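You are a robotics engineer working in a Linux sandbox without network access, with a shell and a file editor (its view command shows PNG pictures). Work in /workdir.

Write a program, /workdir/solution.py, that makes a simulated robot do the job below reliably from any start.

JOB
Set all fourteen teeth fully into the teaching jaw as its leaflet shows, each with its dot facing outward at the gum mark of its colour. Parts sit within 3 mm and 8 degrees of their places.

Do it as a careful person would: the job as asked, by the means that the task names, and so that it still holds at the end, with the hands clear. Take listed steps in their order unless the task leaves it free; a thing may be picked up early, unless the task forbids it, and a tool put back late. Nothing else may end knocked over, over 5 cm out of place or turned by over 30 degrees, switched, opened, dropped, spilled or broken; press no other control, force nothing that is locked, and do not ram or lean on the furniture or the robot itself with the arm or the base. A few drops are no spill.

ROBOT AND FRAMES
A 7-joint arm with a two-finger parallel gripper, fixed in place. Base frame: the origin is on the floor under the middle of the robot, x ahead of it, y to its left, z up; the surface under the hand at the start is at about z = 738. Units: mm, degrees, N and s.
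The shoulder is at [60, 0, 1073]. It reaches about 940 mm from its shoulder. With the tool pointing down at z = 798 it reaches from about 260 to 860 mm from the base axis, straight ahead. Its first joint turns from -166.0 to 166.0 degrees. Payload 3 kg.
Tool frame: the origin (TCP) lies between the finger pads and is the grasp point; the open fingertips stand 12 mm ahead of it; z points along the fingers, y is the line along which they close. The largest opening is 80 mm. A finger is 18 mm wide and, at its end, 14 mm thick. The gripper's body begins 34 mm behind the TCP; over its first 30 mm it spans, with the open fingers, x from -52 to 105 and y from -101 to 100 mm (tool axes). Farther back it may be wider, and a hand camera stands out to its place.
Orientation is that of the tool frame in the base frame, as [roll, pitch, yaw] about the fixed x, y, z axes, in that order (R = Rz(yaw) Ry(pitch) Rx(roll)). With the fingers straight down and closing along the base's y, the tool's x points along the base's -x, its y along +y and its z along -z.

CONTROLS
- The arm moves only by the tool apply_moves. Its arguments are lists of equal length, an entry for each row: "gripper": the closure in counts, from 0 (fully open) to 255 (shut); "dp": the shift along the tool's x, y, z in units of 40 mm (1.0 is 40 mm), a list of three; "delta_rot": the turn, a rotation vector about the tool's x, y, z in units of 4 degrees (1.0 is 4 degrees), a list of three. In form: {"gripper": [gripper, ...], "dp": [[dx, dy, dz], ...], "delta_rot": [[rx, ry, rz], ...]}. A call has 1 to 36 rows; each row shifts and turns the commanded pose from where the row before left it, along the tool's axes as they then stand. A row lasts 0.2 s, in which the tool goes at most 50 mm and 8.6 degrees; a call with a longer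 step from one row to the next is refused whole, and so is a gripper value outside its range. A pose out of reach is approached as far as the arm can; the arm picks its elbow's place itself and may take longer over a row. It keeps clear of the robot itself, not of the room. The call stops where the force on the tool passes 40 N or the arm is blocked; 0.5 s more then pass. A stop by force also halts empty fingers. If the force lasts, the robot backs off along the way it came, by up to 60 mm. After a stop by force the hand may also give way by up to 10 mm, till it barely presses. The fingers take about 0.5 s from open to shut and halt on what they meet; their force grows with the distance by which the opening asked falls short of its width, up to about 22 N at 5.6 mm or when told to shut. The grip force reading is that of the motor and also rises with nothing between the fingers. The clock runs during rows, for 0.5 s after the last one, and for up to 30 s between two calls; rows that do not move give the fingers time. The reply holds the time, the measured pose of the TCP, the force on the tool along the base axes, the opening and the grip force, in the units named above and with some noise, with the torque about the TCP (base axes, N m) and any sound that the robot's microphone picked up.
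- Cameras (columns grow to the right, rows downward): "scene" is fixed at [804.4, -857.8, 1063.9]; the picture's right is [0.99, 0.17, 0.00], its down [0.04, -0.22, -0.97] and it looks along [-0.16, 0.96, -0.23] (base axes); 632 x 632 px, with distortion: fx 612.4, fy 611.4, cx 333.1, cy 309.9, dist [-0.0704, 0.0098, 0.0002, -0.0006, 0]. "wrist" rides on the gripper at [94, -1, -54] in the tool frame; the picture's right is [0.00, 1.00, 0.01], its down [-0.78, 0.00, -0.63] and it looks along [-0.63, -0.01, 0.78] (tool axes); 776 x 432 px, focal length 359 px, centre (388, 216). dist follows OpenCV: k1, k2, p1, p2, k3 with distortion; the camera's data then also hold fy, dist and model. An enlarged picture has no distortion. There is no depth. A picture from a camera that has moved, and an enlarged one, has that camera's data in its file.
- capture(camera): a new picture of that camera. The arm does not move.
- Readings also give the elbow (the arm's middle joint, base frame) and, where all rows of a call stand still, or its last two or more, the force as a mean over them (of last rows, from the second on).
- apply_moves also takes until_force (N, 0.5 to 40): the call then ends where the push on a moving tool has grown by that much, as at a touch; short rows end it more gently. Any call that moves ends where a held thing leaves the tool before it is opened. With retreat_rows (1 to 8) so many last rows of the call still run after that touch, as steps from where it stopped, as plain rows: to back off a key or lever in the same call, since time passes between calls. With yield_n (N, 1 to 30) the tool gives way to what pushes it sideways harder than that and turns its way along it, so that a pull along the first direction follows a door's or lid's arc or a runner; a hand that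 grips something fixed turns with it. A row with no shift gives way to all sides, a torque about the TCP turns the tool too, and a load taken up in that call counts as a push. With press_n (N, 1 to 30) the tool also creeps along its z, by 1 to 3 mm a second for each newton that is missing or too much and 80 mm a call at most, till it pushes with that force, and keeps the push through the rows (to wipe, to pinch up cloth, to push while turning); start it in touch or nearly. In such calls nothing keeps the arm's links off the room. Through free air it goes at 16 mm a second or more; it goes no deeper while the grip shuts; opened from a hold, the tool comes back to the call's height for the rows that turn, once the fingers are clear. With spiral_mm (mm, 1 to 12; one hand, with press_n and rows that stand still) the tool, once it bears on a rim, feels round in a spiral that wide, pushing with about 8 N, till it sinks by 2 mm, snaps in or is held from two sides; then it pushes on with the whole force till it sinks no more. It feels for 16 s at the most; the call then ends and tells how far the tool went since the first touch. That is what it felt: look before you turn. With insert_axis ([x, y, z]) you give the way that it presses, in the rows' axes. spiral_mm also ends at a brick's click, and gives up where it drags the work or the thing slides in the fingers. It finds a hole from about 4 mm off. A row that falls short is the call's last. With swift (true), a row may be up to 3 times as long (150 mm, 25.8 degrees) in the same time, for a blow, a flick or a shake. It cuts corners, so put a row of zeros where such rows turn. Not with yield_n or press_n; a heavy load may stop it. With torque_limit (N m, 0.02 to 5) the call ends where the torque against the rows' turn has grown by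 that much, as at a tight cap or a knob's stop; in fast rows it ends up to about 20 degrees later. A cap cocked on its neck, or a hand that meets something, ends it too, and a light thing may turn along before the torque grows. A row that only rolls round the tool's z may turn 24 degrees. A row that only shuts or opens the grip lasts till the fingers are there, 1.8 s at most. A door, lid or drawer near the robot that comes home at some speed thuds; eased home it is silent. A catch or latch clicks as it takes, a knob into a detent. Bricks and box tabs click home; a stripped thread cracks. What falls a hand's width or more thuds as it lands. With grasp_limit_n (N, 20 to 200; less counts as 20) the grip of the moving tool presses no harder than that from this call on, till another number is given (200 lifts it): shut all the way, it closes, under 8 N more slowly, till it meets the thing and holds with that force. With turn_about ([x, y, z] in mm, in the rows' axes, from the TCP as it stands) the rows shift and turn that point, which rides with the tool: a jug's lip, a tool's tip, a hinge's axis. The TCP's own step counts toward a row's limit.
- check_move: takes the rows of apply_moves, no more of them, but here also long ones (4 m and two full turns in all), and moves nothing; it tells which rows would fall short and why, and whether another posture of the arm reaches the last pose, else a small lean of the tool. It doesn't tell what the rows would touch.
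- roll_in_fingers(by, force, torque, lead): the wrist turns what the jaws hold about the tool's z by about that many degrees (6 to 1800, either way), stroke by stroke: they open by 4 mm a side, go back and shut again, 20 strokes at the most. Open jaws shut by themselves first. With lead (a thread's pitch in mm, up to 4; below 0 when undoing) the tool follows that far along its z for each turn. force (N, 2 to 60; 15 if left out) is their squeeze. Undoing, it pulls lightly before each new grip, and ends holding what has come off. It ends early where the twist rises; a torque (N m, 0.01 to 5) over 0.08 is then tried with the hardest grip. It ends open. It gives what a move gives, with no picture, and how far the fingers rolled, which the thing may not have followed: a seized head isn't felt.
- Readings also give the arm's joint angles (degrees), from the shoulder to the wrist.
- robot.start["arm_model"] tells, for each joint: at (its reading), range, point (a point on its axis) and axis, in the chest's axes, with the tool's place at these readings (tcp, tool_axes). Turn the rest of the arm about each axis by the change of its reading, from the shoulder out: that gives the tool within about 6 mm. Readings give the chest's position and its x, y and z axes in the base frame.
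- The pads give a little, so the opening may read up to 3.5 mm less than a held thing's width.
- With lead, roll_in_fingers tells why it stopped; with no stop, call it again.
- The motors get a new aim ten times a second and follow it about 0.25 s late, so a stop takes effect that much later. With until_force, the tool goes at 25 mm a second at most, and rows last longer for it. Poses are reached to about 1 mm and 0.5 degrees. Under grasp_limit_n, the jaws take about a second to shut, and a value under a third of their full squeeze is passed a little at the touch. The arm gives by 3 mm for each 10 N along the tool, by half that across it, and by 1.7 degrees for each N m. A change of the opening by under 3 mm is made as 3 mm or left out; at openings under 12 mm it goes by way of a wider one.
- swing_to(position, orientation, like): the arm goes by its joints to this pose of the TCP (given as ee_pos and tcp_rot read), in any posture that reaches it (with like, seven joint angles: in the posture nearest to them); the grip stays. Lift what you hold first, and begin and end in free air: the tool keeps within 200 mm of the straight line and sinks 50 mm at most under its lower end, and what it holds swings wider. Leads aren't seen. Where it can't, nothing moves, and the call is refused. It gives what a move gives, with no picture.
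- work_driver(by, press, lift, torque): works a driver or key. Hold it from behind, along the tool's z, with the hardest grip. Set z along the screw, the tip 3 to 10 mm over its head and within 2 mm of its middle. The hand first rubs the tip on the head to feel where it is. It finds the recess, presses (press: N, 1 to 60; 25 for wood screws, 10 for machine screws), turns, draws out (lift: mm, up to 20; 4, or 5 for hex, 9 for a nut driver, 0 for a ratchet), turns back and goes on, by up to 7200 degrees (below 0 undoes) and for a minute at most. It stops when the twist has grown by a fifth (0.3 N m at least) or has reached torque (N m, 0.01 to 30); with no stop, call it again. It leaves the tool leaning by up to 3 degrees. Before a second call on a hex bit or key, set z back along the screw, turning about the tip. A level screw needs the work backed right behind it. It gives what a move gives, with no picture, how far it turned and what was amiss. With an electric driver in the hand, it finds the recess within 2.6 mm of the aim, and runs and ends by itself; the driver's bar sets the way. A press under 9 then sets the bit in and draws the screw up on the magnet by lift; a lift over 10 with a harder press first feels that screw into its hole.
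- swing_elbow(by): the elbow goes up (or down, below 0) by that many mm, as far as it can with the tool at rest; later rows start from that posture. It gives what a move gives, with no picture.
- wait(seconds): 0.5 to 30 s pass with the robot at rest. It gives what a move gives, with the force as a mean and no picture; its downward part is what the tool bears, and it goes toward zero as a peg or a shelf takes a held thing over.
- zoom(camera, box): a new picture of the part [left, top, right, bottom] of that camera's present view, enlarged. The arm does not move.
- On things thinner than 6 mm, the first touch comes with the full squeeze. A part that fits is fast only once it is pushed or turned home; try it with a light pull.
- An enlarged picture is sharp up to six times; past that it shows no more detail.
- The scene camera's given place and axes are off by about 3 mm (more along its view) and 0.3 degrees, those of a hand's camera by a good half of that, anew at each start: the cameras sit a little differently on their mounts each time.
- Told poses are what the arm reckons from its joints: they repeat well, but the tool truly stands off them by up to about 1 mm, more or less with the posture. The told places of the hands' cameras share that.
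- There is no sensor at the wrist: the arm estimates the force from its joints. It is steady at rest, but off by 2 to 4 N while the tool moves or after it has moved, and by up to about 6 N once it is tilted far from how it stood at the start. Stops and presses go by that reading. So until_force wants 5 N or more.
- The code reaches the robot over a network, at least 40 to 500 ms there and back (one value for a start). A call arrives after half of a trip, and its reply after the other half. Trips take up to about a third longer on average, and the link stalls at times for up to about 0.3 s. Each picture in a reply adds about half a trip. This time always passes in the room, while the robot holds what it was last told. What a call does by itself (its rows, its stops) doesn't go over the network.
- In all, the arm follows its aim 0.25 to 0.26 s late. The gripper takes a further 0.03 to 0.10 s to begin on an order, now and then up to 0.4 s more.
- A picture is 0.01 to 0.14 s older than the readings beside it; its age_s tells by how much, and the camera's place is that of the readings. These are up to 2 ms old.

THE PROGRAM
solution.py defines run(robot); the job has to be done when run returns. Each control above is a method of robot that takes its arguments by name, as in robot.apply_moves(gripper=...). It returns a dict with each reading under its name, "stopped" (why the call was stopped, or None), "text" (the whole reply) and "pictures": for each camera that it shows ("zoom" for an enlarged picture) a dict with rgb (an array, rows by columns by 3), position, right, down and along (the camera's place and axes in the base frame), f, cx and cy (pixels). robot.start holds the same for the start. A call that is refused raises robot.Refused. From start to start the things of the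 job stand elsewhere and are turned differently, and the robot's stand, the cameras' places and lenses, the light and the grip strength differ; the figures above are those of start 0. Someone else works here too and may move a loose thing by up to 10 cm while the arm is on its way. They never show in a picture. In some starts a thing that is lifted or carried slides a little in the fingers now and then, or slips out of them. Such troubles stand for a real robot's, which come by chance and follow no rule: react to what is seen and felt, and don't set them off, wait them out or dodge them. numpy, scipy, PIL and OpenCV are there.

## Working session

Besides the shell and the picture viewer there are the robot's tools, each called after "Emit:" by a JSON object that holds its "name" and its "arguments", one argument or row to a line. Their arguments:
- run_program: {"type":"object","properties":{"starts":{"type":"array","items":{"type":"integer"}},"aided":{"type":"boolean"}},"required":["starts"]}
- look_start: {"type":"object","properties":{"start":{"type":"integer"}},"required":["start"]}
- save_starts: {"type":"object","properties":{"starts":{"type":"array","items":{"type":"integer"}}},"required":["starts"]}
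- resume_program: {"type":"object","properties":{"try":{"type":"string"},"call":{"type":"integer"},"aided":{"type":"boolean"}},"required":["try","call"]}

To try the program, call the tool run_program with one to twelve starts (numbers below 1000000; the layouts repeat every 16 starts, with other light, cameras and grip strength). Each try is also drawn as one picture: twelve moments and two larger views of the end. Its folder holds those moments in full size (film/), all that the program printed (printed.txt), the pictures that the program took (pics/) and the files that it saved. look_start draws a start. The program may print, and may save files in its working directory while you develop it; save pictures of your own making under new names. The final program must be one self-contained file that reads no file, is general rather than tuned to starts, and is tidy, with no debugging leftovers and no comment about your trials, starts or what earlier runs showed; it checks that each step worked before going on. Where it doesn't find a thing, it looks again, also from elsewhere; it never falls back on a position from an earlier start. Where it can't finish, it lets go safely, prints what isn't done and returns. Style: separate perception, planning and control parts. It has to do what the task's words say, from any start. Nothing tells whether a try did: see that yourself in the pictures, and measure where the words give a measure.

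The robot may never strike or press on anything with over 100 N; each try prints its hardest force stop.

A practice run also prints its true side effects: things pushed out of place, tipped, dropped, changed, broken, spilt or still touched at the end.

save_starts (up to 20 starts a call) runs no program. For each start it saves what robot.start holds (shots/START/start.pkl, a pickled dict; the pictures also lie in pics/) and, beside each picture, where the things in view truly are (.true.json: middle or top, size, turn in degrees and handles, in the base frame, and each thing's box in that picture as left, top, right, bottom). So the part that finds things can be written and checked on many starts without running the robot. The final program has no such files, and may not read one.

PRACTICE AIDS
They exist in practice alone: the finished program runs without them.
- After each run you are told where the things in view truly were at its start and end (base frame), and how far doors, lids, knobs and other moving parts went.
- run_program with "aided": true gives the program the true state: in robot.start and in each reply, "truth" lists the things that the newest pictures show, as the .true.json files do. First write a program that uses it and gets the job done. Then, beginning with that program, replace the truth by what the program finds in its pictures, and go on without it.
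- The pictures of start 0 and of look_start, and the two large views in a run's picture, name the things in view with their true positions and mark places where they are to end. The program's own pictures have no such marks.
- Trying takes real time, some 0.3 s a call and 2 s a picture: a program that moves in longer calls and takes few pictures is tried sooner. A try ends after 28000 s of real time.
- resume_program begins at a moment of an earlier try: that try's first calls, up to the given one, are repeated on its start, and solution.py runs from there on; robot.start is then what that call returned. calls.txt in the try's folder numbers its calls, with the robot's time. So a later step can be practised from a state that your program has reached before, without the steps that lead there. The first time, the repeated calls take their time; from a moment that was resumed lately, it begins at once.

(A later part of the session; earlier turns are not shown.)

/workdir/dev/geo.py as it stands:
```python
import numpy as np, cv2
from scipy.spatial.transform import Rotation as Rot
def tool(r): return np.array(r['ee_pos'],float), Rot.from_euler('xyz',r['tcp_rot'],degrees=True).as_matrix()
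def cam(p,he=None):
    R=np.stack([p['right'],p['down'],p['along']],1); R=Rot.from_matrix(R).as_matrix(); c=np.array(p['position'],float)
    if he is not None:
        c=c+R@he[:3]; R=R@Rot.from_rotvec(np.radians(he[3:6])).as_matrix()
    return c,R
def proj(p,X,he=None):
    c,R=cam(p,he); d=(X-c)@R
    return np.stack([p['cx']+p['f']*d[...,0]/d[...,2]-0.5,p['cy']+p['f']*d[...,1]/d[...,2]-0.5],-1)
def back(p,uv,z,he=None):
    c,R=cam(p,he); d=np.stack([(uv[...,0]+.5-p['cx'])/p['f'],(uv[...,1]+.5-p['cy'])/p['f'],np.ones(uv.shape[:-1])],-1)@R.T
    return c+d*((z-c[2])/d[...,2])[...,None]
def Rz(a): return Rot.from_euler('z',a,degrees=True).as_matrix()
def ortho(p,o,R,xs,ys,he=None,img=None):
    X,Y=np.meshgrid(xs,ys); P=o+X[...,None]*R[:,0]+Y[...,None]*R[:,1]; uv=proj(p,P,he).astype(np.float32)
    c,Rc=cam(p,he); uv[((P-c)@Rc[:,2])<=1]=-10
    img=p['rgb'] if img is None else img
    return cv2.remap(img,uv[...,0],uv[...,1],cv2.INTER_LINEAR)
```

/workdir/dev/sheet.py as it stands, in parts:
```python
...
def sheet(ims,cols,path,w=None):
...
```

Emit:
{"name": "run_program", "arguments": {
  "starts": [2,6,7,11,15],
  "aided": true
}}

```text
start 2: the program ran to its end; ended at 60 s after 47 calls; force stops 0; side effects: none; picture: runs/007_start2/film.png
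truly, at the start (base frame, mm): teaching jaw middle [293.0, 471.0, 763.0], turned -6.0 degrees; small incisor tooth middle [64.0, 644.0, 770.0], turned -13.0 degrees; small incisor tooth middle [703.0, 379.0, 770.0], turned 65.0 degrees; large incisor tooth middle [550.0, 587.0, 770.0], turned 136.0 degrees; large incisor tooth middle [-39.0, 452.0, 755.0], turned 7.0 degrees; canine tooth middle [34.0, 382.0, 772.0], turned 149.0 degrees; canine tooth middle [449.0, 451.0, 772.0], turned 164.0 degrees; small premolar tooth middle [545.0, 324.0, 769.0], turned 3.0 degrees; small premolar tooth middle [12.0, 642.0, 769.0], turned 45.0 degrees; large premolar tooth middle [27.0, 432.0, 768.0], turned -153.0 degrees; large premolar tooth middle [425.0, 363.0, 768.0], turned -62.0 degrees; large molar tooth middle [-103.0, 399.0, 767.0], turned -84.0 degrees; large molar tooth middle [601.0, 399.0, 767.0], turned 81.0 degrees; small molar tooth middle [451.0, 562.0, 767.0], turned -166.0 degrees; small molar tooth middle [83.0, 400.0, 767.0], turned 69.0 degrees; tooth rack middle [579.0, 490.0, 755.0], turned -164.0 degrees
truly, at the end (base frame, mm): teaching jaw middle [293.0, 471.0, 763.0], turned -6.0 degrees; small incisor tooth middle [64.0, 644.0, 770.0], turned -13.0 degrees; small incisor tooth middle [703.0, 379.0, 770.0], turned 65.0 degrees; large incisor tooth middle [550.0, 587.0, 770.0], turned 136.0 degrees; large incisor tooth middle [-39.0, 452.0, 755.0], turned 7.0 degrees; canine tooth middle [34.0, 382.0, 772.0], turned 149.0 degrees; canine tooth middle [449.0, 451.0, 772.0], turned 164.0 degrees; small premolar tooth middle [545.0, 324.0, 769.0], turned 3.0 degrees; small premolar tooth middle [12.0, 642.0, 769.0], turned 45.0 degrees; large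 premolar tooth middle [27.0, 432.0, 768.0], turned -153.0 degrees; large premolar tooth middle [425.0, 363.0, 768.0], turned -62.0 degrees; large molar tooth middle [-103.0, 399.0, 767.0], turned -84.0 degrees; large molar tooth middle [601.0, 399.0, 767.0], turned 81.0 degrees; small molar tooth middle [451.0, 562.0, 767.0], turned -166.0 degrees; small molar tooth middle [83.0, 400.0, 767.0], turned 69.0 degrees

start 6: the program ran to its end; ended at 56 s after 47 calls; force stops 0; side effects: none; picture: runs/007_start6/film.png
truly, at the start (base frame, mm): teaching jaw middle [584.0, 356.0, 749.0], turned -44.0 degrees; small incisor tooth middle [515.0, 573.0, 756.0], turned -52.0 degrees; small incisor tooth middle [595.0, 173.0, 756.0], turned -79.0 degrees; large incisor tooth middle [923.0, 65.0, 757.0], turned -59.0 degrees; large incisor tooth middle [453.0, 587.0, 757.0], turned -175.0 degrees; canine tooth middle [230.0, 589.0, 759.0], turned -165.0 degrees; canine tooth middle [580.0, 119.0, 759.0], turned -24.0 degrees; small premolar tooth middle [719.0, 256.0, 762.0], turned 97.0 degrees; small premolar tooth middle [430.0, 469.0, 762.0], turned -175.0 degrees; large premolar tooth middle [393.0, 532.0, 761.0], turned -12.0 degrees; large premolar tooth middle [769.0, 106.0, 761.0], turned -64.0 degrees; large molar tooth middle [364.0, 652.0, 760.0], turned -175.0 degrees; large molar tooth middle [791.0, -3.0, 754.0], turned -51.0 degrees; small molar tooth middle [651.0, 90.0, 753.0], turned 58.0 degrees; small molar tooth middle [402.0, 691.0, 753.0], turned 33.0 degrees
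truly, at the end (base frame, mm): teaching jaw middle [584.0, 356.0, 749.0], turned -44.0 degrees; small incisor tooth middle [515.0, 573.0, 756.0], turned -52.0 degrees; small incisor tooth middle [595.0, 173.0, 756.0], turned -79.0 degrees; large incisor tooth middle [923.0, 65.0, 757.0], turned -59.0 degrees; large incisor tooth middle [453.0, 587.0, 757.0], turned -175.0 degrees; canine tooth middle [230.0, 589.0, 759.0], turned -165.0 degrees; canine tooth middle [580.0, 119.0, 759.0], turned -24.0 degrees; small premolar tooth middle [719.0, 256.0, 762.0], turned 97.0 degrees; small premolar tooth middle [430.0, 469.0, 762.0], turned -175.0 degrees; large premolar tooth middle [393.0, 532.0, 761.0], turned -12.0 degrees; large premolar tooth middle [769.0, 106.0, 761.0], turned -64.0 degrees; large molar tooth middle [364.0, 652.0, 760.0], turned -175.0 degrees; large molar tooth middle [791.0, -3.0, 754.0], turned -51.0 degrees; small molar tooth middle [651.0, 90.0, 753.0], turned 58.0 degrees; small molar tooth middle [402.0, 691.0, 753.0], turned 33.0 degrees

start 7: the program ran to its end; ended at 62 s after 47 calls; force stops 0; side effects: none; picture: runs/007_start7/film.png
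truly, at the start (base frame, mm): teaching jaw middle [566.0, 286.0, 748.0], turned -35.0 degrees; small incisor tooth middle [386.0, 562.0, 756.0], turned 126.0 degrees; small incisor tooth middle [811.0, 297.0, 756.0], turned 54.0 degrees; large incisor tooth middle [759.0, 130.0, 762.0], turned -60.0 degrees; large incisor tooth middle [438.0, 542.0, 756.0], turned -29.0 degrees; canine tooth middle [402.0, 357.0, 758.0], turned -85.0 degrees; canine tooth middle [660.0, 84.0, 758.0], turned -121.0 degrees; small premolar tooth middle [824.0, 172.0, 761.0], turned 2.0 degrees; small premolar tooth middle [359.0, 598.0, 755.0], turned -42.0 degrees; large premolar tooth middle [450.0, 485.0, 760.0], turned 141.0 degrees; large premolar tooth middle [610.0, 62.0, 754.0], turned 2.0 degrees; large molar tooth middle [152.0, 448.0, 753.0], turned 48.0 degrees; large molar tooth middle [727.0, -12.0, 753.0], turned 167.0 degrees; small molar tooth middle [931.0, 55.0, 752.0], turned 13.0 degrees; small molar tooth middle [415.0, 425.0, 759.0], turned 178.0 degrees
truly, at the end (base frame, mm): teaching jaw middle [566.0, 286.0, 748.0], turned -35.0 degrees; small incisor tooth middle [386.0, 562.0, 756.0], turned 126.0 degrees; small incisor tooth middle [811.0, 297.0, 756.0], turned 54.0 degrees; large incisor tooth middle [759.0, 130.0, 762.0], turned -60.0 degrees; large incisor tooth middle [438.0, 542.0, 756.0], turned -29.0 degrees; canine tooth middle [402.0, 357.0, 758.0], turned -85.0 degrees; canine tooth middle [660.0, 84.0, 758.0], turned -121.0 degrees; small premolar tooth middle [824.0, 172.0, 761.0], turned 2.0 degrees; small premolar tooth middle [359.0, 598.0, 755.0], turned -42.0 degrees; large premolar tooth middle [450.0, 485.0, 760.0], turned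 141.0 degrees; large premolar tooth middle [610.0, 62.0, 754.0], turned 2.0 degrees; large molar tooth middle [152.0, 448.0, 753.0], turned 48.0 degrees; large molar tooth middle [727.0, -12.0, 753.0], turned 167.0 degrees; small molar tooth middle [931.0, 55.0, 752.0], turned 13.0 degrees; small molar tooth middle [415.0, 425.0, 759.0], turned 178.0 degrees

start 11: the program ran to its end; ended at 63 s after 47 calls; force stops 0; side effects: none; picture: runs/007_start11/film.png
truly, at the start (base frame, mm): teaching jaw middle [525.0, 171.0, 762.0], turned -40.0 degrees; small incisor tooth middle [319.0, 308.0, 768.0], turned -43.0 degrees; small incisor tooth middle [365.0, 436.0, 774.0], turned -65.0 degrees; large incisor tooth middle [578.0, -118.0, 769.0], turned 101.0 degrees; large incisor tooth middle [771.0, -119.0, 775.0], turned 49.0 degrees; canine tooth middle [191.0, 334.0, 771.0], turned -172.0 degrees; canine tooth middle [771.0, -144.0, 777.0], turned -171.0 degrees; small premolar tooth middle [496.0, -49.0, 768.0], turned -44.0 degrees; small premolar tooth middle [357.0, 250.0, 768.0], turned -28.0 degrees; large premolar tooth middle [324.0, 371.0, 767.0], turned -79.0 degrees; large premolar tooth middle [776.0, -243.0, 767.0], turned -158.0 degrees; large molar tooth middle [384.0, 486.0, 772.0], turned 142.0 degrees; large molar tooth middle [651.0, 45.0, 766.0], turned 92.0 degrees; small molar tooth middle [739.0, 73.0, 765.0], turned -30.0 degrees; small molar tooth middle [293.0, 505.0, 765.0], turned 32.0 degrees; tooth rack middle [401.0, 397.0, 754.0], turned -47.0 degrees
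truly, at the end (base frame, mm): teaching jaw middle [525.0, 171.0, 762.0], turned -40.0 degrees; small incisor tooth middle [319.0, 308.0, 768.0], turned -43.0 degrees; small incisor tooth middle [365.0, 436.0, 774.0], turned -65.0 degrees; large incisor tooth middle [578.0, -118.0, 769.0], turned 101.0 degrees; large incisor tooth middle [771.0, -119.0, 775.0], turned 49.0 degrees; canine tooth middle [191.0, 334.0, 771.0], turned -172.0 degrees; canine tooth middle [771.0, -144.0, 777.0], turned -171.0 degrees; small premolar tooth middle [496.0, -49.0, 768.0], turned -44.0 degrees; small premolar tooth middle [357.0, 250.0, 768.0], turned -28.0 degrees; large premolar tooth middle [324.0, 371.0, 767.0], turned -79.0 degrees; large premolar tooth middle [776.0, -243.0, 767.0], turned -158.0 degrees; large molar tooth middle [384.0, 486.0, 772.0], turned 142.0 degrees; large molar tooth middle [651.0, 45.0, 766.0], turned 92.0 degrees; small molar tooth middle [739.0, 73.0, 765.0], turned -30.0 degrees; small molar tooth middle [293.0, 505.0, 765.0], turned 32.0 degrees

start 15: the program ran to its end; ended at 69 s after 47 calls; force stops 0; side effects: none; picture: runs/007_start15/film.png
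truly, at the start (base frame, mm): teaching jaw middle [554.0, 229.0, 752.0], turned -44.0 degrees; small incisor tooth middle [433.0, 384.0, 765.0], turned -97.0 degrees; small incisor tooth middle [758.0, -169.0, 759.0], turned 179.0 degrees; large incisor tooth middle [857.0, 30.0, 760.0], turned 60.0 degrees; large incisor tooth middle [291.0, 298.0, 760.0], turned 112.0 degrees; canine tooth middle [395.0, 505.0, 762.0], turned 38.0 degrees; canine tooth middle [805.0, 98.0, 762.0], turned -7.0 degrees; small premolar tooth middle [721.0, 179.0, 758.0], turned -162.0 degrees; small premolar tooth middle [383.0, 175.0, 758.0], turned 9.0 degrees; large premolar tooth middle [466.0, 331.0, 753.0], turned 63.0 degrees; large premolar tooth middle [740.0, -120.0, 758.0], turned 82.0 degrees; large molar tooth middle [437.0, 462.0, 757.0], turned -24.0 degrees; large molar tooth middle [570.0, -8.0, 757.0], turned -102.0 degrees; small molar tooth middle [732.0, -28.0, 762.0], turned 110.0 degrees; small molar tooth middle [282.0, 437.0, 762.0], turned -6.0 degrees
truly, at the end (base frame, mm): teaching jaw middle [554.0, 229.0, 752.0], turned -44.0 degrees; small incisor tooth middle [433.0, 384.0, 765.0], turned -97.0 degrees; small incisor tooth middle [758.0, -169.0, 759.0], turned 179.0 degrees; large incisor tooth middle [857.0, 30.0, 760.0], turned 60.0 degrees; large incisor tooth middle [291.0, 298.0, 760.0], turned 112.0 degrees; canine tooth middle [395.0, 505.0, 762.0], turned 38.0 degrees; canine tooth middle [805.0, 98.0, 762.0], turned -7.0 degrees; small premolar tooth middle [721.0, 179.0, 758.0], turned -162.0 degrees; small premolar tooth middle [383.0, 175.0, 758.0], turned 9.0 degrees; large premolar tooth middle [466.0, 331.0, 753.0], turned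 63.0 degrees; large premolar tooth middle [740.0, -120.0, 758.0], turned 82.0 degrees; large molar tooth middle [437.0, 462.0, 757.0], turned -24.0 degrees; large molar tooth middle [570.0, -8.0, 757.0], turned -102.0 degrees; small molar tooth middle [732.0, -28.0, 762.0], turned 110.0 degrees; small molar tooth middle [282.0, 437.0, 762.0], turned -6.0 degrees
```

```bash
cd /workdir
cat > dev/jawmodel.py <<'E'
import pickle,sys; sys.path.insert(0,'dev')
from geo import *; from sheet import sheet
from scipy.optimize import least_squares
L=pickle.load(open('runs/005_start1/log.pkl','rb'))
P=[p for t,r,p in L if isinstance(t,dict) and 'jaw' in t['name']]
px=np.array([(523,750),(607,716),(684,655),(739,574),(786,486),(833,369),(855,230)],float)
M=np.stack([(px[:,0]-479)/4,110-px[:,1]/4],1)
ang=np.array([9,31,46,58,65,74,84.])
def marks(M,ang): return np.r_[M,M*[-1,1]],np.r_[ang,-ang]
def find(p,o,R,m,a,he):
    Rm=R@Rz(a); c=o+R@np.r_[m,0]; xs=np.arange(-8,8.01,.1); ys=np.arange(-5,5.01,.1)
    im=ortho(p,c,Rm,xs,ys,he).astype(np.float32)
    if (im.sum(2)==0).any(): return None
    mc=np.median(im[45:56,65:96].reshape(-1,3),0); pk=np.median(np.r_[im[35:66,:10].reshape(-1,3),im[35:66,-10:].reshape(-1,3)],0)
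    if np.linalg.norm(mc-pk)<45: return None
    mask=(np.linalg.norm(im-mc,axis=2)<0.5*np.linalg.norm(mc-pk)).astype(np.uint8)
    n,lab=cv2.connectedComponents(mask,connectivity=4); k=lab[50,80]
    if k==0: return None
    yy,xx=np.nonzero(lab==k); A=len(xx)*.01
    if not 32<A<52: return None
    return proj(p,c+Rm@np.array([xs[xx].mean(),ys[yy].mean(),0]),he),np.ptp(xs[xx]),np.ptp(ys[yy])
x=np.r_[550,336,770.5,-45.3,np.zeros(6),M.ravel(),np.zeros(3*len(P))]
for it in range(3):
    mm,aa=marks(x[10:24].reshape(7,2),ang); obs=[];sz=[]
    for i,p in enumerate(P):
        for j in range(14):
            f=find(p,x[:3]+x[24+3*i:27+3*i],Rz(x[3]),mm[j],aa[j],x[4:10])
            if f: obs.append((i,j,f[0])); sz.append(f[1:])
    def res(x):
        mm,_=marks(x[10:24].reshape(7,2),ang); X=x[:3]+np.c_[mm,np.zeros(14)]@Rz(x[3]).T
        U=[proj(p,X+x[24+3*i:27+3*i],x[4:10]) for i,p in enumerate(P)]
        return np.r_[np.concatenate([U[i][j]-u for i,j,u in obs])/0.3,x[4:7]/2,x[7:10]/.2,x[24:]/.3,(x[11]-M[0,1])*10]
    r=least_squares(res,x,loss='soft_l1'); x=r.x
    print(len(obs),np.median(sz,0),np.sqrt(np.mean(r.fun[:2*len(obs)]**2))*.3)
np.set_printoptions(precision=2,suppress=True)
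print(x[:4],x[4:10]);print(x[10:24].reshape(7,2).tolist());print(x[24:].reshape(-1,3).T)
xs=np.arange(-10,120,.125); ys=np.arange(105,-105,-.125)
O=[ortho(p,x[:3]+x[24+3*i:27+3*i],Rz(x[3]),xs,ys,x[4:10]).astype(float) for i,p in enumerate(P)]
W=[(o.sum(2)>0)[...,None] for o in O]
m=(sum(O)/np.maximum(sum(W),1)).astype(np.uint8)
pickle.dump((x,m),open('dev/jaw1.pkl','wb'))
sheet([np.ascontiguousarray(m[200:1520,:900].transpose(1,0,2))],1,'pics/a.png')
E
python3 dev/jawmodel.py
```

```text
127 [9.4 5.2] 0.0760351792278833
129 [9.4 5.2] 0.0773986671800601
129 [9.4 5.2] 0.07691218067541396
[549.72 336.18 770.06 -45.29] [ 0.21  0.01  0.04 -0.07  0.08  0.13]
[[11.251939804036342, -77.50000071430458], [32.38688529571592, -68.56646179773742], [51.316122329480905, -53.34502223063277], [65.15881560842855, -33.13919157817513], [76.65499948014941, -10.957676054295096], [88.46034876857377, 18.27231112196277], [93.7567875473536, 53.294447895445636]]
[[-0.01  0.11  0.01 -0.06  0.06  0.03  0.06 -0.04  0.03 -0.2 ]
 [-0.09  0.03  0.06  0.07 -0.   -0.07 -0.15  0.17 -0.2   0.17]
 [-0.13  0.17 -0.07 -0.01 -0.19 -0.08  0.02  0.05  0.2   0.05]]
```

View /workdir/pics/a.png

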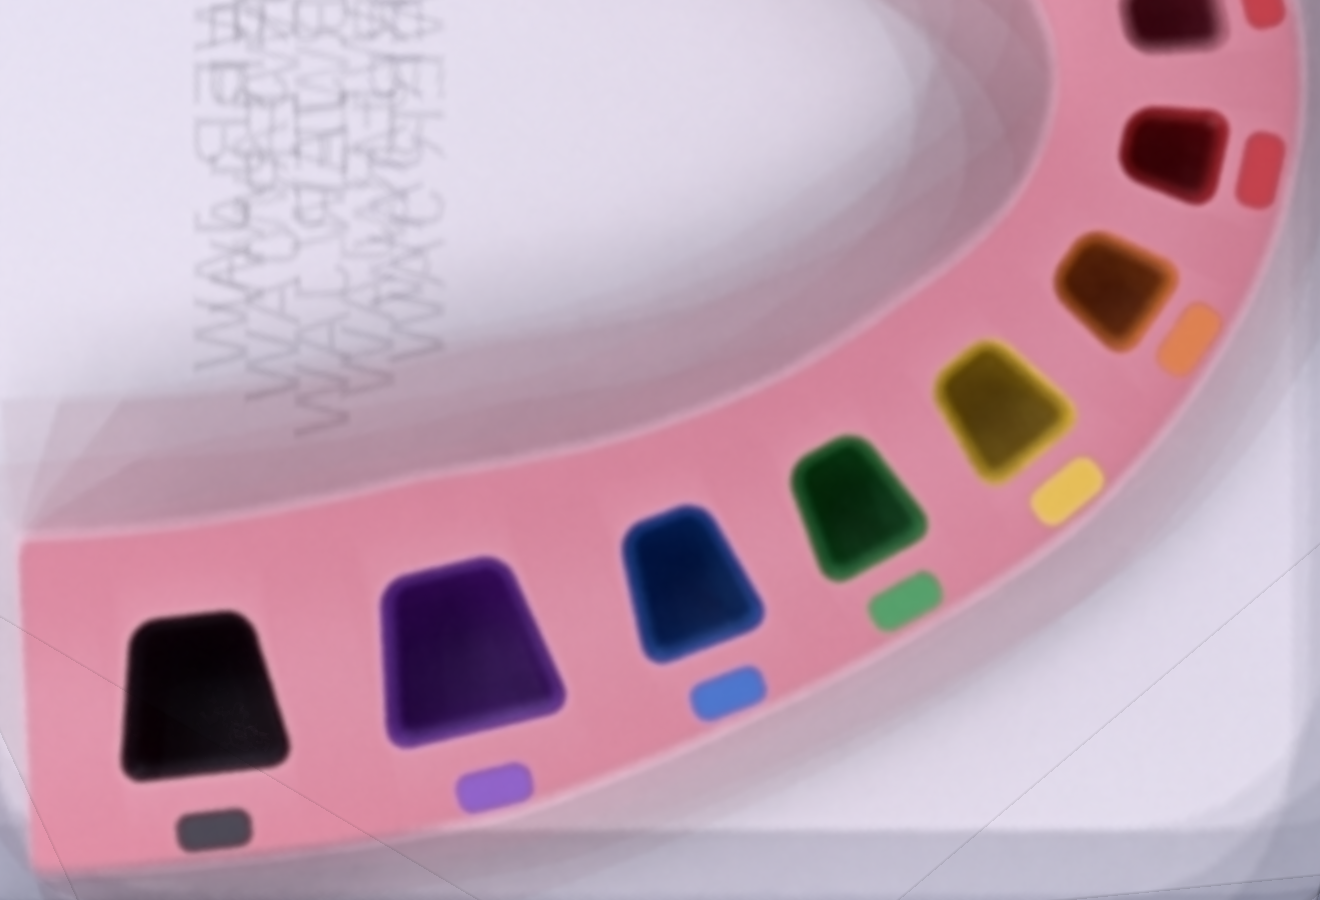

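```bash
cd /workdir && cat > dev/sockfit.py <<'E'
import pickle,sys; sys.path.insert(0,'dev')
from geo import *
from scipy.optimize import least_squares
x,m=pickle.load(open('dev/jaw1.pkl','rb')); M=x[10:24].reshape(7,2)
xs=np.arange(-10,120,.125); ys=np.arange(105,-105,-.125)
m=m.astype(float); pk=np.array([215,135,160.])
mask=(m[...,2]<125)|(m[...,0]<175)
n,lab=cv2.connectedComponents(mask.astype(np.uint8))
S=1.03
for k,(u,v) in enumerate([(1175,152),(1112,290),(1000,410),(855,505),(688,582),(465,650),(200,695)]):
    yy,xx=np.nonzero(lab==lab[u+200,v]); P=np.c_[xs[xx],ys[yy]]
    th=np.radians(np.arange(0,360,2)); D=np.c_[np.cos(th),np.sin(th)]; h=(P@D.T).max(0)
    def res(q):
        cx,cy,a,wo,wi,d,r=q; V=np.array([[wo-r,-d+r],[-wo+r,-d+r],[wi-r,d-r],[-wi+r,d-r]])@Rz(a)[:2,:2].T+[cx,cy]
        return (V@D.T).max(0)+r-h
    c=P.mean(0); a=np.degrees(np.arctan2(*(M[k]-c)[::-1]))+90
    r=least_squares(res,[*c,a,8,6,8,2]); q=r.x; dm=M[k]-q[:2]
    print(k,'c',np.round(q[:2]/S,2),'ang %.2f'%q[2],'from mark %.2f'%(np.degrees(np.arctan2(dm[1],dm[0]))+90),'mark %.2f'%(np.linalg.norm(dm)/S),'wo wi d r',np.round(q[3:]/S,2),'rms %.3f'%np.sqrt(np.mean(r.fun**2)))
    nrm=dm/np.linalg.norm(dm); t=np.arange(-26,26,.125); pts=q[:2]+t[:,None]*nrm
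    pr=m[np.clip(((105-pts[:,1])*8).round().astype(int),0,1679),np.clip(((pts[:,0]+10)*8).round().astype(int),0,1039)]
    ok=np.nonzero(pr[:,0]-pr[:,1]>62)[0]; print('     gum',t[ok[0]]/S,t[ok[-1]]/S)
E
python3 dev/sockfit.py
```

```text
0 c [  8.54 -64.65] ang 12.71 from mark 12.71 mark 10.85 wo wi d r [6.04 4.67 6.4  3.09] rms 0.057
     gum -15.048543689320388 14.077669902912621
1 c [ 24.96 -57.22] ang 34.63 from mark 34.73 mark 11.37 wo wi d r [6.66 5.1  6.78 3.1 ] rms 0.066
     gum -15.412621359223301 14.684466019417476
2 c [ 39.65 -43.43] ang 50.55 from mark 50.59 mark 13.17 wo wi d r [7.35 5.58 7.87 3.08] rms 0.069
     gum -16.990291262135923 10.436893203883495
3 c [ 51.47 -25.7 ] ang 61.30 from mark 61.25 mark 13.45 wo wi d r [7.45 5.62 8.07 3.12] rms 0.062
     gum -17.354368932038835 10.194174757281553
4 c [60.74 -5.44] ang 69.05 from mark 69.18 mark 14.63 wo wi d r [8.06 6.01 8.78 3.1 ] rms 0.061
     gum -18.446601941747574 11.650485436893204
5 c [69.09 21.72] ang 76.65 from mark 76.68 mark 17.26 wo wi d r [11.28  8.22 10.34  2.99] rms 0.068
     gum -20.99514563106796 14.684466019417476
6 c [74.65 53.59] ang 83.35 from mark 83.56 mark 16.48 wo wi d r [10.52  7.72  9.88  3.02] rms 0.071
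     gum -20.388349514563107 13.713592233009708
```

```bash
cd /workdir && cat > dev/data.py <<'E'
import pickle,glob
def survey(s):
    f=[g for g in glob.glob(f'/workdir/runs/00[67]_start{s}/log.pkl')][0]
    return pickle.load(open(f,'rb'))
SURVEYS=(0,2,3,6,7,10,11,15)
NAMES=['small incisor tooth','large incisor tooth','canine tooth','small premolar tooth','large premolar tooth','large molar tooth','small molar tooth']
E
python3 - <<'E'
import sys; sys.path.insert(0,'dev')
from geo import *; from data import *
np.set_printoptions(precision=0,suppress=True,linewidth=200)
def samp(p,X):
    c,R=cam(p)
    if (X-c)@R[:,2]<50: return None
    u,v=np.round(proj(p,X)).astype(int)
    if 2<u<774 and 2<v<300: return p['rgb'][v,u].astype(float)
f=lambda c:'%3d,%3d,%3d'%tuple(c)
for s in SURVEYS:
    T,L=survey(s); J=T[0]; sc=J['size'][0]/220; z=J['foot_top_z'][0]; o=np.array(J['centre'][:2]+[z])
    W=[samp(p,o+Rz(J['yaw'])@np.array([0,20,9])*sc) for t,r,p in L[:14]]; W=np.array([w for w in W if w is not None])
    G=[samp(p,o+Rz(J['yaw'])@np.array([74,70,31])*sc) for t,r,p in L[:14]]; G=np.array([w for w in G if w is not None])
    B=[samp(p,o+Rz(-45)@np.array([x,-135,0])) for t,r,p in L[:14] for x in (150,200,-150)]; B=np.array([w for w in B if w is not None])
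    row=[];C=[]
    for n in NAMES:
        v=[]
        for t in T:
            if t['name']==n and t['tilt']<1:
                for _,r,p in L[:10]:
                    X=np.array(t['centre'][:2]+[t['foot_top_z'][0]+7]); d=p['position']-X
                    if d[2]/np.linalg.norm(d)<.75: v.append(samp(p,X)); C.append(samp(p,X+[0,0,27]))
        v=[a for a in v if a is not None]; row.append(f(np.median(v,0)) if v else '-')
    print(s,'white',f(np.median(W,0)),'rng',W.min(0),W.max(0),'gum',f(np.median(G,0)),'table',f(np.median(B,0)),'crown',f(np.median([c for c in C if c is not None],0)))
    print('    ',' | '.join(row))
E
```

```text
0 white 201,206,206 rng [125. 130. 129.] [235. 242. 241.] gum 194,132,132 table  98,113,119 crown 191,191,172
      71,  5,  4 |  98, 53,  2 |  89, 79,  2 |   7, 76, 36 |  26, 44, 91 |  44, 16, 77 |   2,  8, 11
2 white 253,254,253 rng [175. 171. 152.] [255. 255. 255.] gum 253,167,177 table 131,142,130 crown 235,231,202
      87,  7,  4 | 102, 52,  1 | 108, 95,  2 |  22, 79, 38 |   7, 50, 91 |  86, 88, 88 |  33, 38, 33
3 white 251,253,233 rng [232. 240. 211.] [255. 255. 255.] gum 250,174,165 table 140,154,151 crown 213,215,172
      90, 17,  2 | 125, 68,  2 | 118,102,  1 |   9, 90, 32 |   5, 51,109 |  63, 22, 89 |  11, 17, 13
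6 white 231,237,221 rng [218. 218. 203.] [255. 247. 233.] gum 226,149,155 table  95,103,103 crown 172,177,149
      66,  9,  4 |  74, 42,  4 |  94, 86,  6 |   8, 67, 28 |   7, 43, 79 |  33,  7, 58 |   4,  7, 10
7 white 237,232,251 rng [193. 210. 218.] [246. 249. 255.] gum 232,149,160 table  99,106,133 crown 176,172,168
      72,  7,  2 |  72, 38,  5 |  90, 78,  7 |   2, 50, 26 |   9, 43, 91 |  47, 17, 76 |   3, 11, 15
10 white 218,218,206 rng [29. 24. 15.] [230. 232. 218.] gum 222,142,143 table  76, 90, 82 crown 186,179,152
      81,  8, 11 |  91, 39,  0 | 109, 86, 21 |   3, 63, 12 |   1, 44, 81 |  41,  5, 74 | 103,105, 86
11 white 208,220,222 rng [173. 180. 183.] [225. 234. 229.] gum 197,136,130 table 106,121,137 crown 191,193,172
     123,105, 97 | 107, 69, 32 | 122,120, 64 | - | - |  95,103, 89 |  43, 48, 46
15 white 219,225,222 rng [134. 142. 144.] [248. 255. 253.] gum 224,143,159 table  99,113,118 crown 205,201,181
      86, 19, 18 |  87, 53, 28 | 112, 97,  5 |   2, 55, 21 |   3, 47,105 |  46, 19, 71 |  20, 34, 29
```

```bash
cd /workdir && mkdir -p src && cat > src/p0_geometry.py <<'E'
"""Sets the fourteen teeth into the teaching jaw, in the order of its leaflet.

Shapes      what the teeth, the jaw and the hand look like
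Perception  finds the jaw, the leaflet stands, the racks and each tooth's pose in the pictures
Planning    reach, clearance, and the choice of grasps, regrasps and viewpoints
Control     moves the arm, picks, inserts, checks each step and recovers

Lengths are in mm, angles in degrees, poses are 4x4 matrices in the base frame.
"""
import itertools
from collections import namedtuple
from functools import cached_property

import cv2
import numpy as np
from scipy import ndimage
from scipy.optimize import least_squares
from scipy.spatial import ConvexHull
from scipy.spatial.transform import Rotation

# =============================================================================================
# Geometry
# =============================================================================================

UP = np.array([0.0, 0.0, 1.0])


def make_pose(position=(0, 0, 0), axes=np.eye(3)):
    pose = np.eye(4)
    pose[:3, :3], pose[:3, 3] = axes, position
    return pose


def inverse(pose):
    return make_pose(-pose[:3, 3] @ pose[:3, :3], pose[:3, :3].T)


def apply(pose, points):
    return np.asarray(points, float) @ pose[:3, :3].T + pose[:3, 3]


def shifted(pose, by):
    return make_pose(pose[:3, 3] + by, pose[:3, :3])


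def turn(vector):
    """The rotation matrix of a rotation vector in degrees."""
    return cv2.Rodrigues(np.radians(np.asarray(vector, float)))[0]


def turn_vector(axes):
    return Rotation.from_matrix(axes).as_rotvec(degrees=True)


def turned(pose, axes, pivot):
    return make_pose(pivot + axes @ (pose[:3, 3] - pivot), axes @ pose[:3, :3])


def length(vector):
    return np.linalg.norm(vector, axis=-1)


def unit(vector):
    return vector / np.maximum(length(vector), 1e-9)[..., None]


def angle_between(a, b):
    return np.degrees(np.arctan2(length(np.cross(a, b)), np.dot(a, b)))


def least_turn(a, b):
    """The least rotation that takes direction a to direction b."""
    axis = np.cross(a, b)
    if length(axis) < 1e-9:
        axis = np.cross(a, [0.8, 0.6, 0.0])
    return turn(unit(axis) * angle_between(a, b))


def bearing(vector):
    return np.degrees(np.arctan2(vector[1], vector[0]))


def towards(angle):
    return np.array([np.cos(np.radians(angle)), np.sin(np.radians(angle)), 0.0])


def wrap(angle):
    return (angle + 180.0) % 360.0 - 180.0


def tilt_of(pose):
    return angle_between(pose[:3, 2], UP)


def ramp(value, zero, one):
    return np.clip((value - zero) / (one - zero), 0.0, 1.0)


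def corners(low, high):
    return np.array(list(itertools.product(*zip(low, high))), float)


def nearest_to_rays(origins, directions):
    """The point nearest to some rays, and its distance from each."""
    across = np.eye(3) - directions[:, :, None] * directions[:, None, :]
    point = np.linalg.solve(across.sum(0) + 1e-9 * np.eye(3), np.einsum("nij,nj->i", across, origins))
    return point, length(np.einsum("nij,nj->ni", across, point - origins))


E
cat > src/p1_shapes.py <<'E'
# =============================================================================================
# Shapes (at scale 1; the scale of the set is measured at each start)
# =============================================================================================

# A tooth's frame: the origin is in the middle of the root's foot, z runs up to the crown and
# the dot faces -y. The jaw's frame lies in the top of the gum, with the incisors toward -y.
#   socket  x, y and turn of the socket on the +x side, and the distance of its gum mark
#   root    half widths on the outer and inner side, and half depth
#   rings   height, half width and half depth of the collar's foot and of the crown's sections
#   top     squareness of the sections, lean of the tip along y, and three cusp amplitudes
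#   dot     height, radius and distance of its face from the axis
Kind = namedtuple("Kind", "name hue socket root rings top dot")

# In the order of the leaflet's steps. Black has no hue.
KINDS = (
    Kind("small incisor", 2, (8.54, -64.65, 12.7, 10.85), (4.5, 3.1, 4.9),
         ((15, 5.5, 7), (19.7, 5.5, 7), (25, 6.5, 7.8), (31, 7.2, 7.5), (37, 7.4, 5.5), (43, 7.2, 2.5), (45, 6, 1)),
         (2.6, 0, 0, 0, 0), (26, 3.3, 8.4)),
    Kind("large incisor", 30, (24.96, -57.22, 34.7, 11.37), (5.1, 3.6, 5.3),
         ((15, 6, 7.5), (19.7, 6, 7.5), (25, 7.2, 8.2), (31, 8, 8), (37, 8.3, 6), (44, 8, 2.5), (46, 7, 1)),
         (2.6, 0, 0, 0, 0), (26, 3.3, 8.9)),
    Kind("canine", 52, (39.65, -43.43, 50.6, 13.17), (5.8, 4.1, 6.4),
         ((15, 7, 9), (19.7, 7, 9), (25, 8.2, 10), (32, 9.3, 9.7), (39, 9, 7.5), (46, 5, 3.5), (49, 1.5, 1.2)),
         (2.4, 0, 0, 0, 0), (27, 3.3, 10.7)),
    Kind("small premolar", 139, (51.47, -25.70, 61.3, 13.45), (5.9, 4.1, 6.6),
         ((15, 7, 9.2), (19.7, 7, 9.2), (25, 8.4, 10.2), (31, 9.4, 10.2), (36, 9, 9.5), (40, 7, 8), (42, 4, 6)),
         (2.4, 0, 0, 0, 0), (26, 3.3, 10.9)),
    Kind("large premolar", 213, (60.74, -5.44, 69.1, 14.63), (6.5, 4.5, 7.3),
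         ((15, 7.7, 10.2), (19.7, 7.7, 10.2), (25, 9.4, 11.4), (31, 10.4, 11.4), (36, 10, 10.5), (39, 8, 9), (41, 5, 7)),
         (2.5, 0, 0, 0, 0), (26, 3.3, 12.1)),
    Kind("large molar", 272, (69.09, 21.72, 76.7, 17.26), (9.8, 6.7, 8.8),
         ((15, 12, 12.5), (19.7, 12, 12.5), (24, 14.4, 14), (30, 15.7, 14), (35, 15, 13), (38, 13, 11.5), (40, 10, 9)),
         (3.2, 0, 0, 0, 0), (25, 3.3, 14.8)),
    Kind("small molar", None, (74.65, 53.59, 83.5, 16.48), (9.0, 6.2, 8.4),
         ((15, 11, 12), (19.7, 11, 12), (24, 13.2, 13.3), (29, 14.4, 13.3), (34, 14, 12.5), (37, 12, 11), (39, 9, 8.5)),
         (3.2, 0, 0, 0, 0), (25, 3.3, 14.1)),
)
PAINT, IVORY = 1, 2
ROOT_CHAMFER, ROOT_CORNER = 1.0, 1.55
GUM_HEIGHT, GUM_RIM, GUM_END = 31.0, 3.6, 21.0
PLATE_HALF, PLATE_HEIGHT = (110.0, 99.0), 9.5
MARK_HALF = (4.55, 2.5)
SOCKET_FLARE = 1.5
RACK_HEIGHT, RACK_PLATE = 17.0, 5.7

Part = namedtuple("Part", "points label")


class ToothShape:
    """A tooth as four convex parts: root, collar, crown and dot."""

    def __init__(self, kind, scale):
        self.kind, self.scale = kind, scale
        rings = self._rings()
        self.root = Part(self._root() * scale, PAINT)
        self.collar = Part(np.vstack(rings[:2]) * scale, PAINT)
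        self.crown = Part(np.vstack(rings[1:]) * scale, IVORY)
        self.dot = Part(self._dot() * scale, PAINT)
        self.root_length = kind.rings[0][0] * scale
        self.neck = kind.rings[1][0] * scale
        self.points = np.vstack([self.root.points, self.collar.points, self.crown.points])
        self.height = self.points[:, 2].max()
        self.radius = length(self.points[:, :2]).max()
        self.middle = UP * self.height / 2

    def _root(self):
        levels = ((0.0, -ROOT_CHAMFER), (ROOT_CHAMFER, 0.0), (self.kind.rings[0][0], 0.0))
        return np.vstack([root_outline(self.kind, grown) + UP * z for z, grown in levels])

    def _rings(self):
        squareness, lean, one, two, four = self.kind.top
        t = np.linspace(0, 2 * np.pi, 32, endpoint=False)
        r = (np.abs(np.cos(t)) ** squareness + np.abs(np.sin(t)) ** squareness) ** (-1 / squareness)
        cusps = one * np.sin(t) + two * np.cos(2 * t) + four * np.cos(4 * t)
        neck, tip = self.kind.rings[1][0], self.kind.rings[-1][0]
        rings = []
        for z, a, b in self.kind.rings:
            rise = ramp(z, neck, tip)
            rings.append(np.c_[a * r * np.cos(t), b * r * np.sin(t) + lean * rise ** 2, z + cusps * rise ** 3])
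        return rings

    def _dot(self):
        z, radius, front = self.kind.dot
        t = np.linspace(0, 2 * np.pi, 16, endpoint=False)
        face = np.c_[radius * np.cos(t), np.full(16, -front), z + radius * np.sin(t)]
        return np.vstack([face, face + [0, 0.7, 0]])

    def back_to_front(self, eye):
        """The parts in the order in which they cover each other for an eye in the tooth's frame."""
        crown = [self.crown, self.dot] if eye[1] < 0 else [self.dot, self.crown]
        if eye[2] > self.neck:
            return [self.root, self.collar] + crown
        return crown + [self.collar, self.root]


def root_outline(kind, grown=0.0):
    """The rounded trapezoid of a root's section, grown by a margin."""
    outer, inner, depth = np.array(kind.root) - ROOT_CORNER
    slant = np.degrees(np.arctan2(outer - inner, 2 * depth))
    half = [np.array([x, y, 0]) + (ROOT_CORNER + grown) * towards(angle)
            for x, y, first, last in ((outer, -depth, -90, slant), (inner, depth, slant, 90))
            for angle in np.linspace(first, last, 4)]
    return np.vstack([half, np.array(half)[::-1] * [-1, 1, 1]])


def finger_boxes(gap):
    """Both fingers as boxes (low, high) in the tool frame."""
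    boxes = []
    for x, y0, y1, z0, z1 in ((9, 0, 14.5, -6, 12), (9.5, 6, 20.5, -15, -6), (10.5, 11, 26.5, -34, -15)):
        boxes.append(((-x, gap / 2 + y0, z0), (x, gap / 2 + y1, z1)))
        boxes.append(((-x, -gap / 2 - y1, z0), (x, -gap / 2 - y0, z1)))
    return boxes


E
cat > src/p2_view.py <<'E'
# =============================================================================================
# Perception: pictures and colours
# =============================================================================================


def camera_pose(picture):
    axes = np.stack([picture["right"], picture["down"], picture["along"]], 1)
    return make_pose(picture["position"], Rotation.from_matrix(axes).as_matrix())


def sample(image, pixels, outside=0.0):
    """Bilinear samples of an image at a two-dimensional array of pixel places."""
    pixels = np.clip(pixels, -1e4, 1e4).astype(np.float32)
    return cv2.remap(image, pixels[..., 0], pixels[..., 1], cv2.INTER_LINEAR,
                     borderMode=cv2.BORDER_CONSTANT, borderValue=(outside,) * 4)


def fill_hull(image, pixels, value):
    hull = cv2.convexHull(np.round(np.clip(pixels, -2e4, 2e4) * 8).astype(np.int32))
    cv2.fillConvexPoly(image, hull, value, shift=3)


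def blobs(mask, least_area):
    """The middles and areas of a mask's connected pieces."""
    _, _, stats, middles = cv2.connectedComponentsWithStats(mask.astype(np.uint8))
    return [(middle, area) for middle, area in zip(middles[1:], stats[1:, 4]) if area >= least_area]


class View:
    """One picture with its camera, and maps of how much each pixel looks like each material."""

    def __init__(self, picture, correction=np.eye(4), gains=np.ones(3), tool=None, gap=80.0):
        self.picture, self.gains, self.tool, self.gap = picture, gains, tool, gap
        self.pose = camera_pose(picture) @ correction
        self.eye = self.pose[:3, 3]
        self.f = picture["f"]
        self.centre = np.array([picture["cx"], picture["cy"]]) - 0.5
        self.size = np.array(picture["rgb"].shape[1::-1])
        self._paints = {}

    def depth(self, points):
        return (points - self.eye) @ self.pose[:3, 2]

    def project(self, points):
        local = (points - self.eye) @ self.pose[:3, :3]
        return self.centre + self.f * local[..., :2] / np.maximum(local[..., 2:], 1e-3)

    def ray(self, pixels):
        local = (np.asarray(pixels, float) - self.centre) / self.f
        return unit(local @ self.pose[:3, :2].T + self.pose[:3, 2])

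    def on_level(self, pixels, z):
        ray = self.ray(pixels)
        return self.eye + ray * (z - self.eye[2]) / np.minimum(ray[..., 2:], -1e-3)

    def pixels_per_mm(self, point):
        return self.f / max(self.depth(point), 1.0)

    def shows(self, point, margin=0.0):
        """Whether a point lies that many mm inside the picture, and not behind a finger."""
        pixel, edge = self.project(point), margin * self.pixels_per_mm(point)
        if self.depth(point) < 20 or (pixel < edge).any() or (pixel > self.size - 1 - edge).any():
            return False
        return not self.fingers[int(pixel[1]), int(pixel[0])]

    @cached_property
    def fingers(self):
        mask = np.zeros(self.size[::-1], np.uint8)
        if self.tool is not None:
            for low, high in finger_boxes(self.gap):
                box = corners(np.subtract(low, (1.5, 0.6, 1.5)), np.add(high, (1.5, 0.6, 1.5)))
                fill_hull(mask, self.project(apply(self.tool, box)), 1)
        return mask

    @cached_property
    def rgb(self):
        return cv2.GaussianBlur((self.picture["rgb"] * self.gains).astype(np.float32), (0, 0), 0.7)

    @cached_property
    def hsv(self):
        hue, saturation, value = cv2.split(cv2.cvtColor(self.rgb, cv2.COLOR_RGB2HSV))
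        return hue, saturation * value / (value + 8), value

    @cached_property
    def ivory(self):
        red, green, blue = cv2.split(self.rgb)
        _, saturation, value = self.hsv
        warmth = 1.5 * (2 * red - green - blue) / (red + green + blue + 1)
        return (ramp(warmth, 0.0, 0.04) * ramp(saturation, 0.45, 0.33)
                * ramp((red - green) / (red + 1), 0.2, 0.12) * ramp(value, 45, 70))

    @cached_property
    def pink(self):
        hue, saturation, value = self.hsv
        return (ramp(np.abs(wrap(hue + 5)), 32, 24) * ramp(saturation, 0.14, 0.22)
                * ramp(saturation, 0.68, 0.58) * ramp(value, 70, 100))

    def paint(self, kind):
        if kind.name not in self._paints:
            hue, saturation, value = self.hsv
            if kind.hue is None:
                match = ramp(value, 42, 24) * ramp(saturation * value, 24, 16)
            else:
                width = 9 if kind.hue < 90 else 20
                match = (ramp(np.abs(wrap(hue - kind.hue)), width + 5, width)
                         * ramp(saturation, 0.42, 0.6) * ramp(value, 16, 30))
            self._paints[kind.name] = match
        return self._paints[kind.name]


E
cat > src/p4_toothfit.py <<'E'
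# =============================================================================================
# Perception: the pose of one tooth
# =============================================================================================

Outline = namedtuple("Outline", "points normals inner outer")
Fit = namedtuple("Fit", "pose score edges")

# How far a pose may be expected to differ from its guess: three shifts, three turns.
FREE = (15, 15, 15, 40, 40, 40)
STANDING = (15, 15, 8, 0.01, 0.01, 40)


def depth_inside(polygon, normals, pixels):
    """How far pixels lie inside a convex polygon (below 0 outside)."""
    return ((polygon * normals).sum(1) - pixels @ normals.T).min(1)


def outline(shape, pose, view, spacing):
    """Points (tooth frame) on the edges that the tooth shows, with the labels on both sides."""
    hulls = []
    for part in shape.back_to_front(apply(inverse(pose), view.eye)):
        pixels = view.project(apply(pose, part.points))
        order = cv2.convexHull(pixels.astype(np.float32), returnPoints=False)[:, 0]
        sides = pixels[np.roll(order, -1)] - pixels[order]
        hulls.append((part, order, pixels[order], unit(sides[:, ::-1] * [1, -1]), length(sides)))
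    step = spacing * view.pixels_per_mm(pose[:3, 3])
    found = []
    for rank, (part, order, _, normals, lengths) in enumerate(hulls):
        ends = np.cumsum(lengths)
        along = np.arange(step / 2, ends[-1], step)
        side = np.searchsorted(ends, along)
        rest = ((ends[side] - along) / lengths[side])[:, None]
        points = part.points[order[side]] * rest + part.points[np.roll(order, -1)[side]] * (1 - rest)
        beyond = view.project(apply(pose, points)) + normals[side] * 0.25 * step / spacing
        outer, seen = np.zeros(len(points), int), np.ones(len(points), bool)
        for other_rank, (other, _, polygon, other_normals, _) in enumerate(hulls):
            if other_rank != rank:
                depth = depth_inside(polygon, other_normals, beyond)
                if other_rank < rank:
                    outer[depth > 0] = other.label
                else:
                    seen &= depth < -0.6 * step / spacing
        seen &= outer != part.label
        found.append((points[seen], normals[side][seen], np.full(seen.sum(), part.label), outer[seen]))
    return Outline(*map(np.concatenate, zip(*found)))


def find_edges(view, kind, line, pixels, reach, hidden):
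    """For each outline point, the offset (pixels) to the likeliest edge within reach, and its weight."""
    step = max(0.7, reach / 10)
    count = int(np.ceil(reach / step))
    offsets = np.arange(-count - 4, count + 5) * step
    probes = pixels[:, None] + offsets[:, None] * line.normals[:, None]
    colour = np.log(sample(view.rgb, probes) + 20)
    paint, ivory = sample(view.paint(kind), probes), sample(view.ivory, probes)
    own = np.where((line.inner == PAINT)[:, None], paint, np.where((line.outer == PAINT)[:, None], 1 - paint, ivory))

    def window(values, shift):
        return values[:, 4 + shift:values.shape[1] - 4 + shift]

    before, slope, after = (length(window(colour, k + 1) - window(colour, k - 1)) for k in (-1, 0, 1))
    drop = sum(window(own, -k) - window(own, k) for k in (2, 3, 4)) / 3
    merit = (slope >= before) * (slope >= after) * slope ** 2 / (slope ** 2 + 0.12 ** 2) * np.maximum(0.25 + drop, 0)
    best = (merit * np.exp(-0.7 * (offsets[4:-4] / reach) ** 2)).argmax(1)
    before, slope, after, merit = (a[np.arange(len(best)), best] for a in (before, slope, after, merit))
    peak = np.clip(0.5 * (after - before) / np.maximum(2 * slope - before - after, 1e-6), -0.5, 0.5)
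    offset = offsets[4 + best] + peak * step
    ends = np.stack([pixels, pixels + offset[:, None] * line.normals], 1)
    visible = sample(hidden, ends, 1).max(1) == 0
    return offset, np.minimum(merit, 1.0) * visible, visible


def refine(shape, pose, views, hidden, reaches, spread=FREE, axes=np.eye(3), spacing=1.5):
    """Moves a guess till its outlines lie on edges of the pictures; spread is along the given axes."""
    guess = pose
    stiffness = np.kron(np.eye(2), axes.T) / np.array(spread, float)[:, None]
    for reach in reaches:
        pivot = apply(pose, shape.middle)
        rows, gaps, weights, widths = [], [], [], []
        for view, mask in zip(views, hidden):
            line = outline(shape, pose, view, spacing)
            if not len(line.points):
                continue
            points, zoom = apply(pose, line.points), view.pixels_per_mm(pivot)
            pixels = view.project(points)
            span = max(reach, 2.0 / zoom)
            offset, weight, _ = find_edges(view, shape.kind, line, pixels, span * zoom, mask)
            pull = np.c_[line.normals, -((pixels - view.centre) * line.normals).sum(1) / view.f] @ view.pose[:3, :3].T
            rows.append(np.c_[pull, np.radians(np.cross(points - pivot, pull))])
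            gaps.append(offset * view.depth(points) / view.f)
            widths.append(np.full(len(points), 0.3 * span))
            weights.append(weight)
        if not rows:
            break
        rows, gaps, weights, widths = map(np.concatenate, (rows, gaps, weights, widths))
        strayed = np.r_[pivot - apply(guess, shape.middle), turn_vector(pose[:3, :3] @ guess[:3, :3].T)]
        prior, move = stiffness.T @ stiffness, np.zeros(6)
        for slack in (3.0, 1.5, 1.0):
            trust = weights / (1 + ((gaps - rows @ move) / (slack * widths)) ** 2) ** 2 / (4 * widths ** 2 + 0.1)
            move = np.linalg.solve((rows.T * trust) @ rows + prior, rows.T @ (trust * gaps) - prior @ strayed)
        pose = shifted(turned(pose, turn(move[3:]), pivot), move[:3])
    return pose


E
cat > build.sh <<'E'
#!/bin/bash
cd /workdir; cat src/p*.py > dev/sol.py
E
chmod +x build.sh; ./build.sh
cat > dev/fitshapes.py <<'E'
import sys,pickle; sys.path.insert(0,'dev')
from sol import *; import sol
from data import NAMES; from sheet import sheet
np.set_printoptions(precision=2,suppress=True,linewidth=200)
def toolpose(r): return make_pose(r['ee_pos'],Rotation.from_euler('xyz',r['tcp_rot'],degrees=True).as_matrix())
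def draw(view,shape,pose,half=None):
    im=view.picture['rgb'].copy(); l=outline(shape,pose,view,0.8)
    for p,i in zip(view.project(apply(pose,l.points)),l.inner): cv2.circle(im,tuple(np.round(p*8).astype(int)),6,(255,0,255) if i==1 else (255,0,0),-1,cv2.LINE_AA,3)
    c=view.project(apply(pose,shape.middle)); h=int((half or 30)*view.pixels_per_mm(pose[:3,3]))
    return cv2.resize(cv2.getRectSubPix(im,(2*h,2*h),tuple(map(float,c))),(300,300),interpolation=cv2.INTER_AREA if h>150 else cv2.INTER_CUBIC)
def pack(k): return np.r_[k.root,np.ravel(k.rings),k.top,k.dot]
def unpack(k,x): return k._replace(root=tuple(x[:3]),rings=tuple(map(tuple,x[3:24].reshape(7,3))),top=tuple(x[24:29]),dot=tuple(x[29:32]))
if __name__=='__main__':
    ims=[]
    for f,s in (('runs/005_start1/log.pkl',1.03),('runs/003_start0/log.pkl',1.0)):
        L=pickle.load(open(f,'rb'))
        for k,n in enumerate(NAMES):
            D=[(t,r,p) for t,r,p in L if isinstance(t,dict) and t['name']==n]
            if not D: continue
            t=D[0][0]; V=[View(p,tool=toolpose(r),gap=r['finger_gap'],gains=np.array([1.02,1,1]) if s==1 else np.array([1,1.02,.96])) for _,r,p in D]
            sh=ToothShape(KINDS[k],s); pose=make_pose(t['centre'][:2]+[738],turn([0,0,t['yaw']]))
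            pose=refine(sh,pose,V,[v.fingers for v in V],(3,2,1.5,1),STANDING)
            print(n,t['centre'],t['yaw'],pose[:3,3],bearing(pose[:3,0]))
            ims+=[draw(v,sh,pose) for v in V[1:6:4]]
    sheet(ims,5,'pics/a.png')
E
python3 dev/fitshapes.py
```

```text
small incisor tooth [320.0, 380.0, 761.0] -20.0 [320.26 379.79 736.9 ] -22.238982952869076
large incisor tooth [603.0, 146.0, 762.0] -175.0 [603.05 145.76 736.74] -176.25892368060804
canine tooth [651.0, -149.0, 763.0] 73.0 [ 651.85 -150.09  739.07] 87.03606342461258
small premolar tooth [647.0, 40.0, 760.0] -51.0 [646.04  39.27 739.76] -61.79674147297068
large premolar tooth [592.0, -37.0, 759.0] 49.0 [591.04 -37.01 739.22] 64.04892174511596
large molar tooth [754.0, -275.0, 759.0] -87.0 [ 753.75 -275.04  739.23] -75.33440311948932
small molar tooth [795.0, -212.0, 758.0] -96.0 [ 794.07 -213.16  739.03] -94.45278849227171
```

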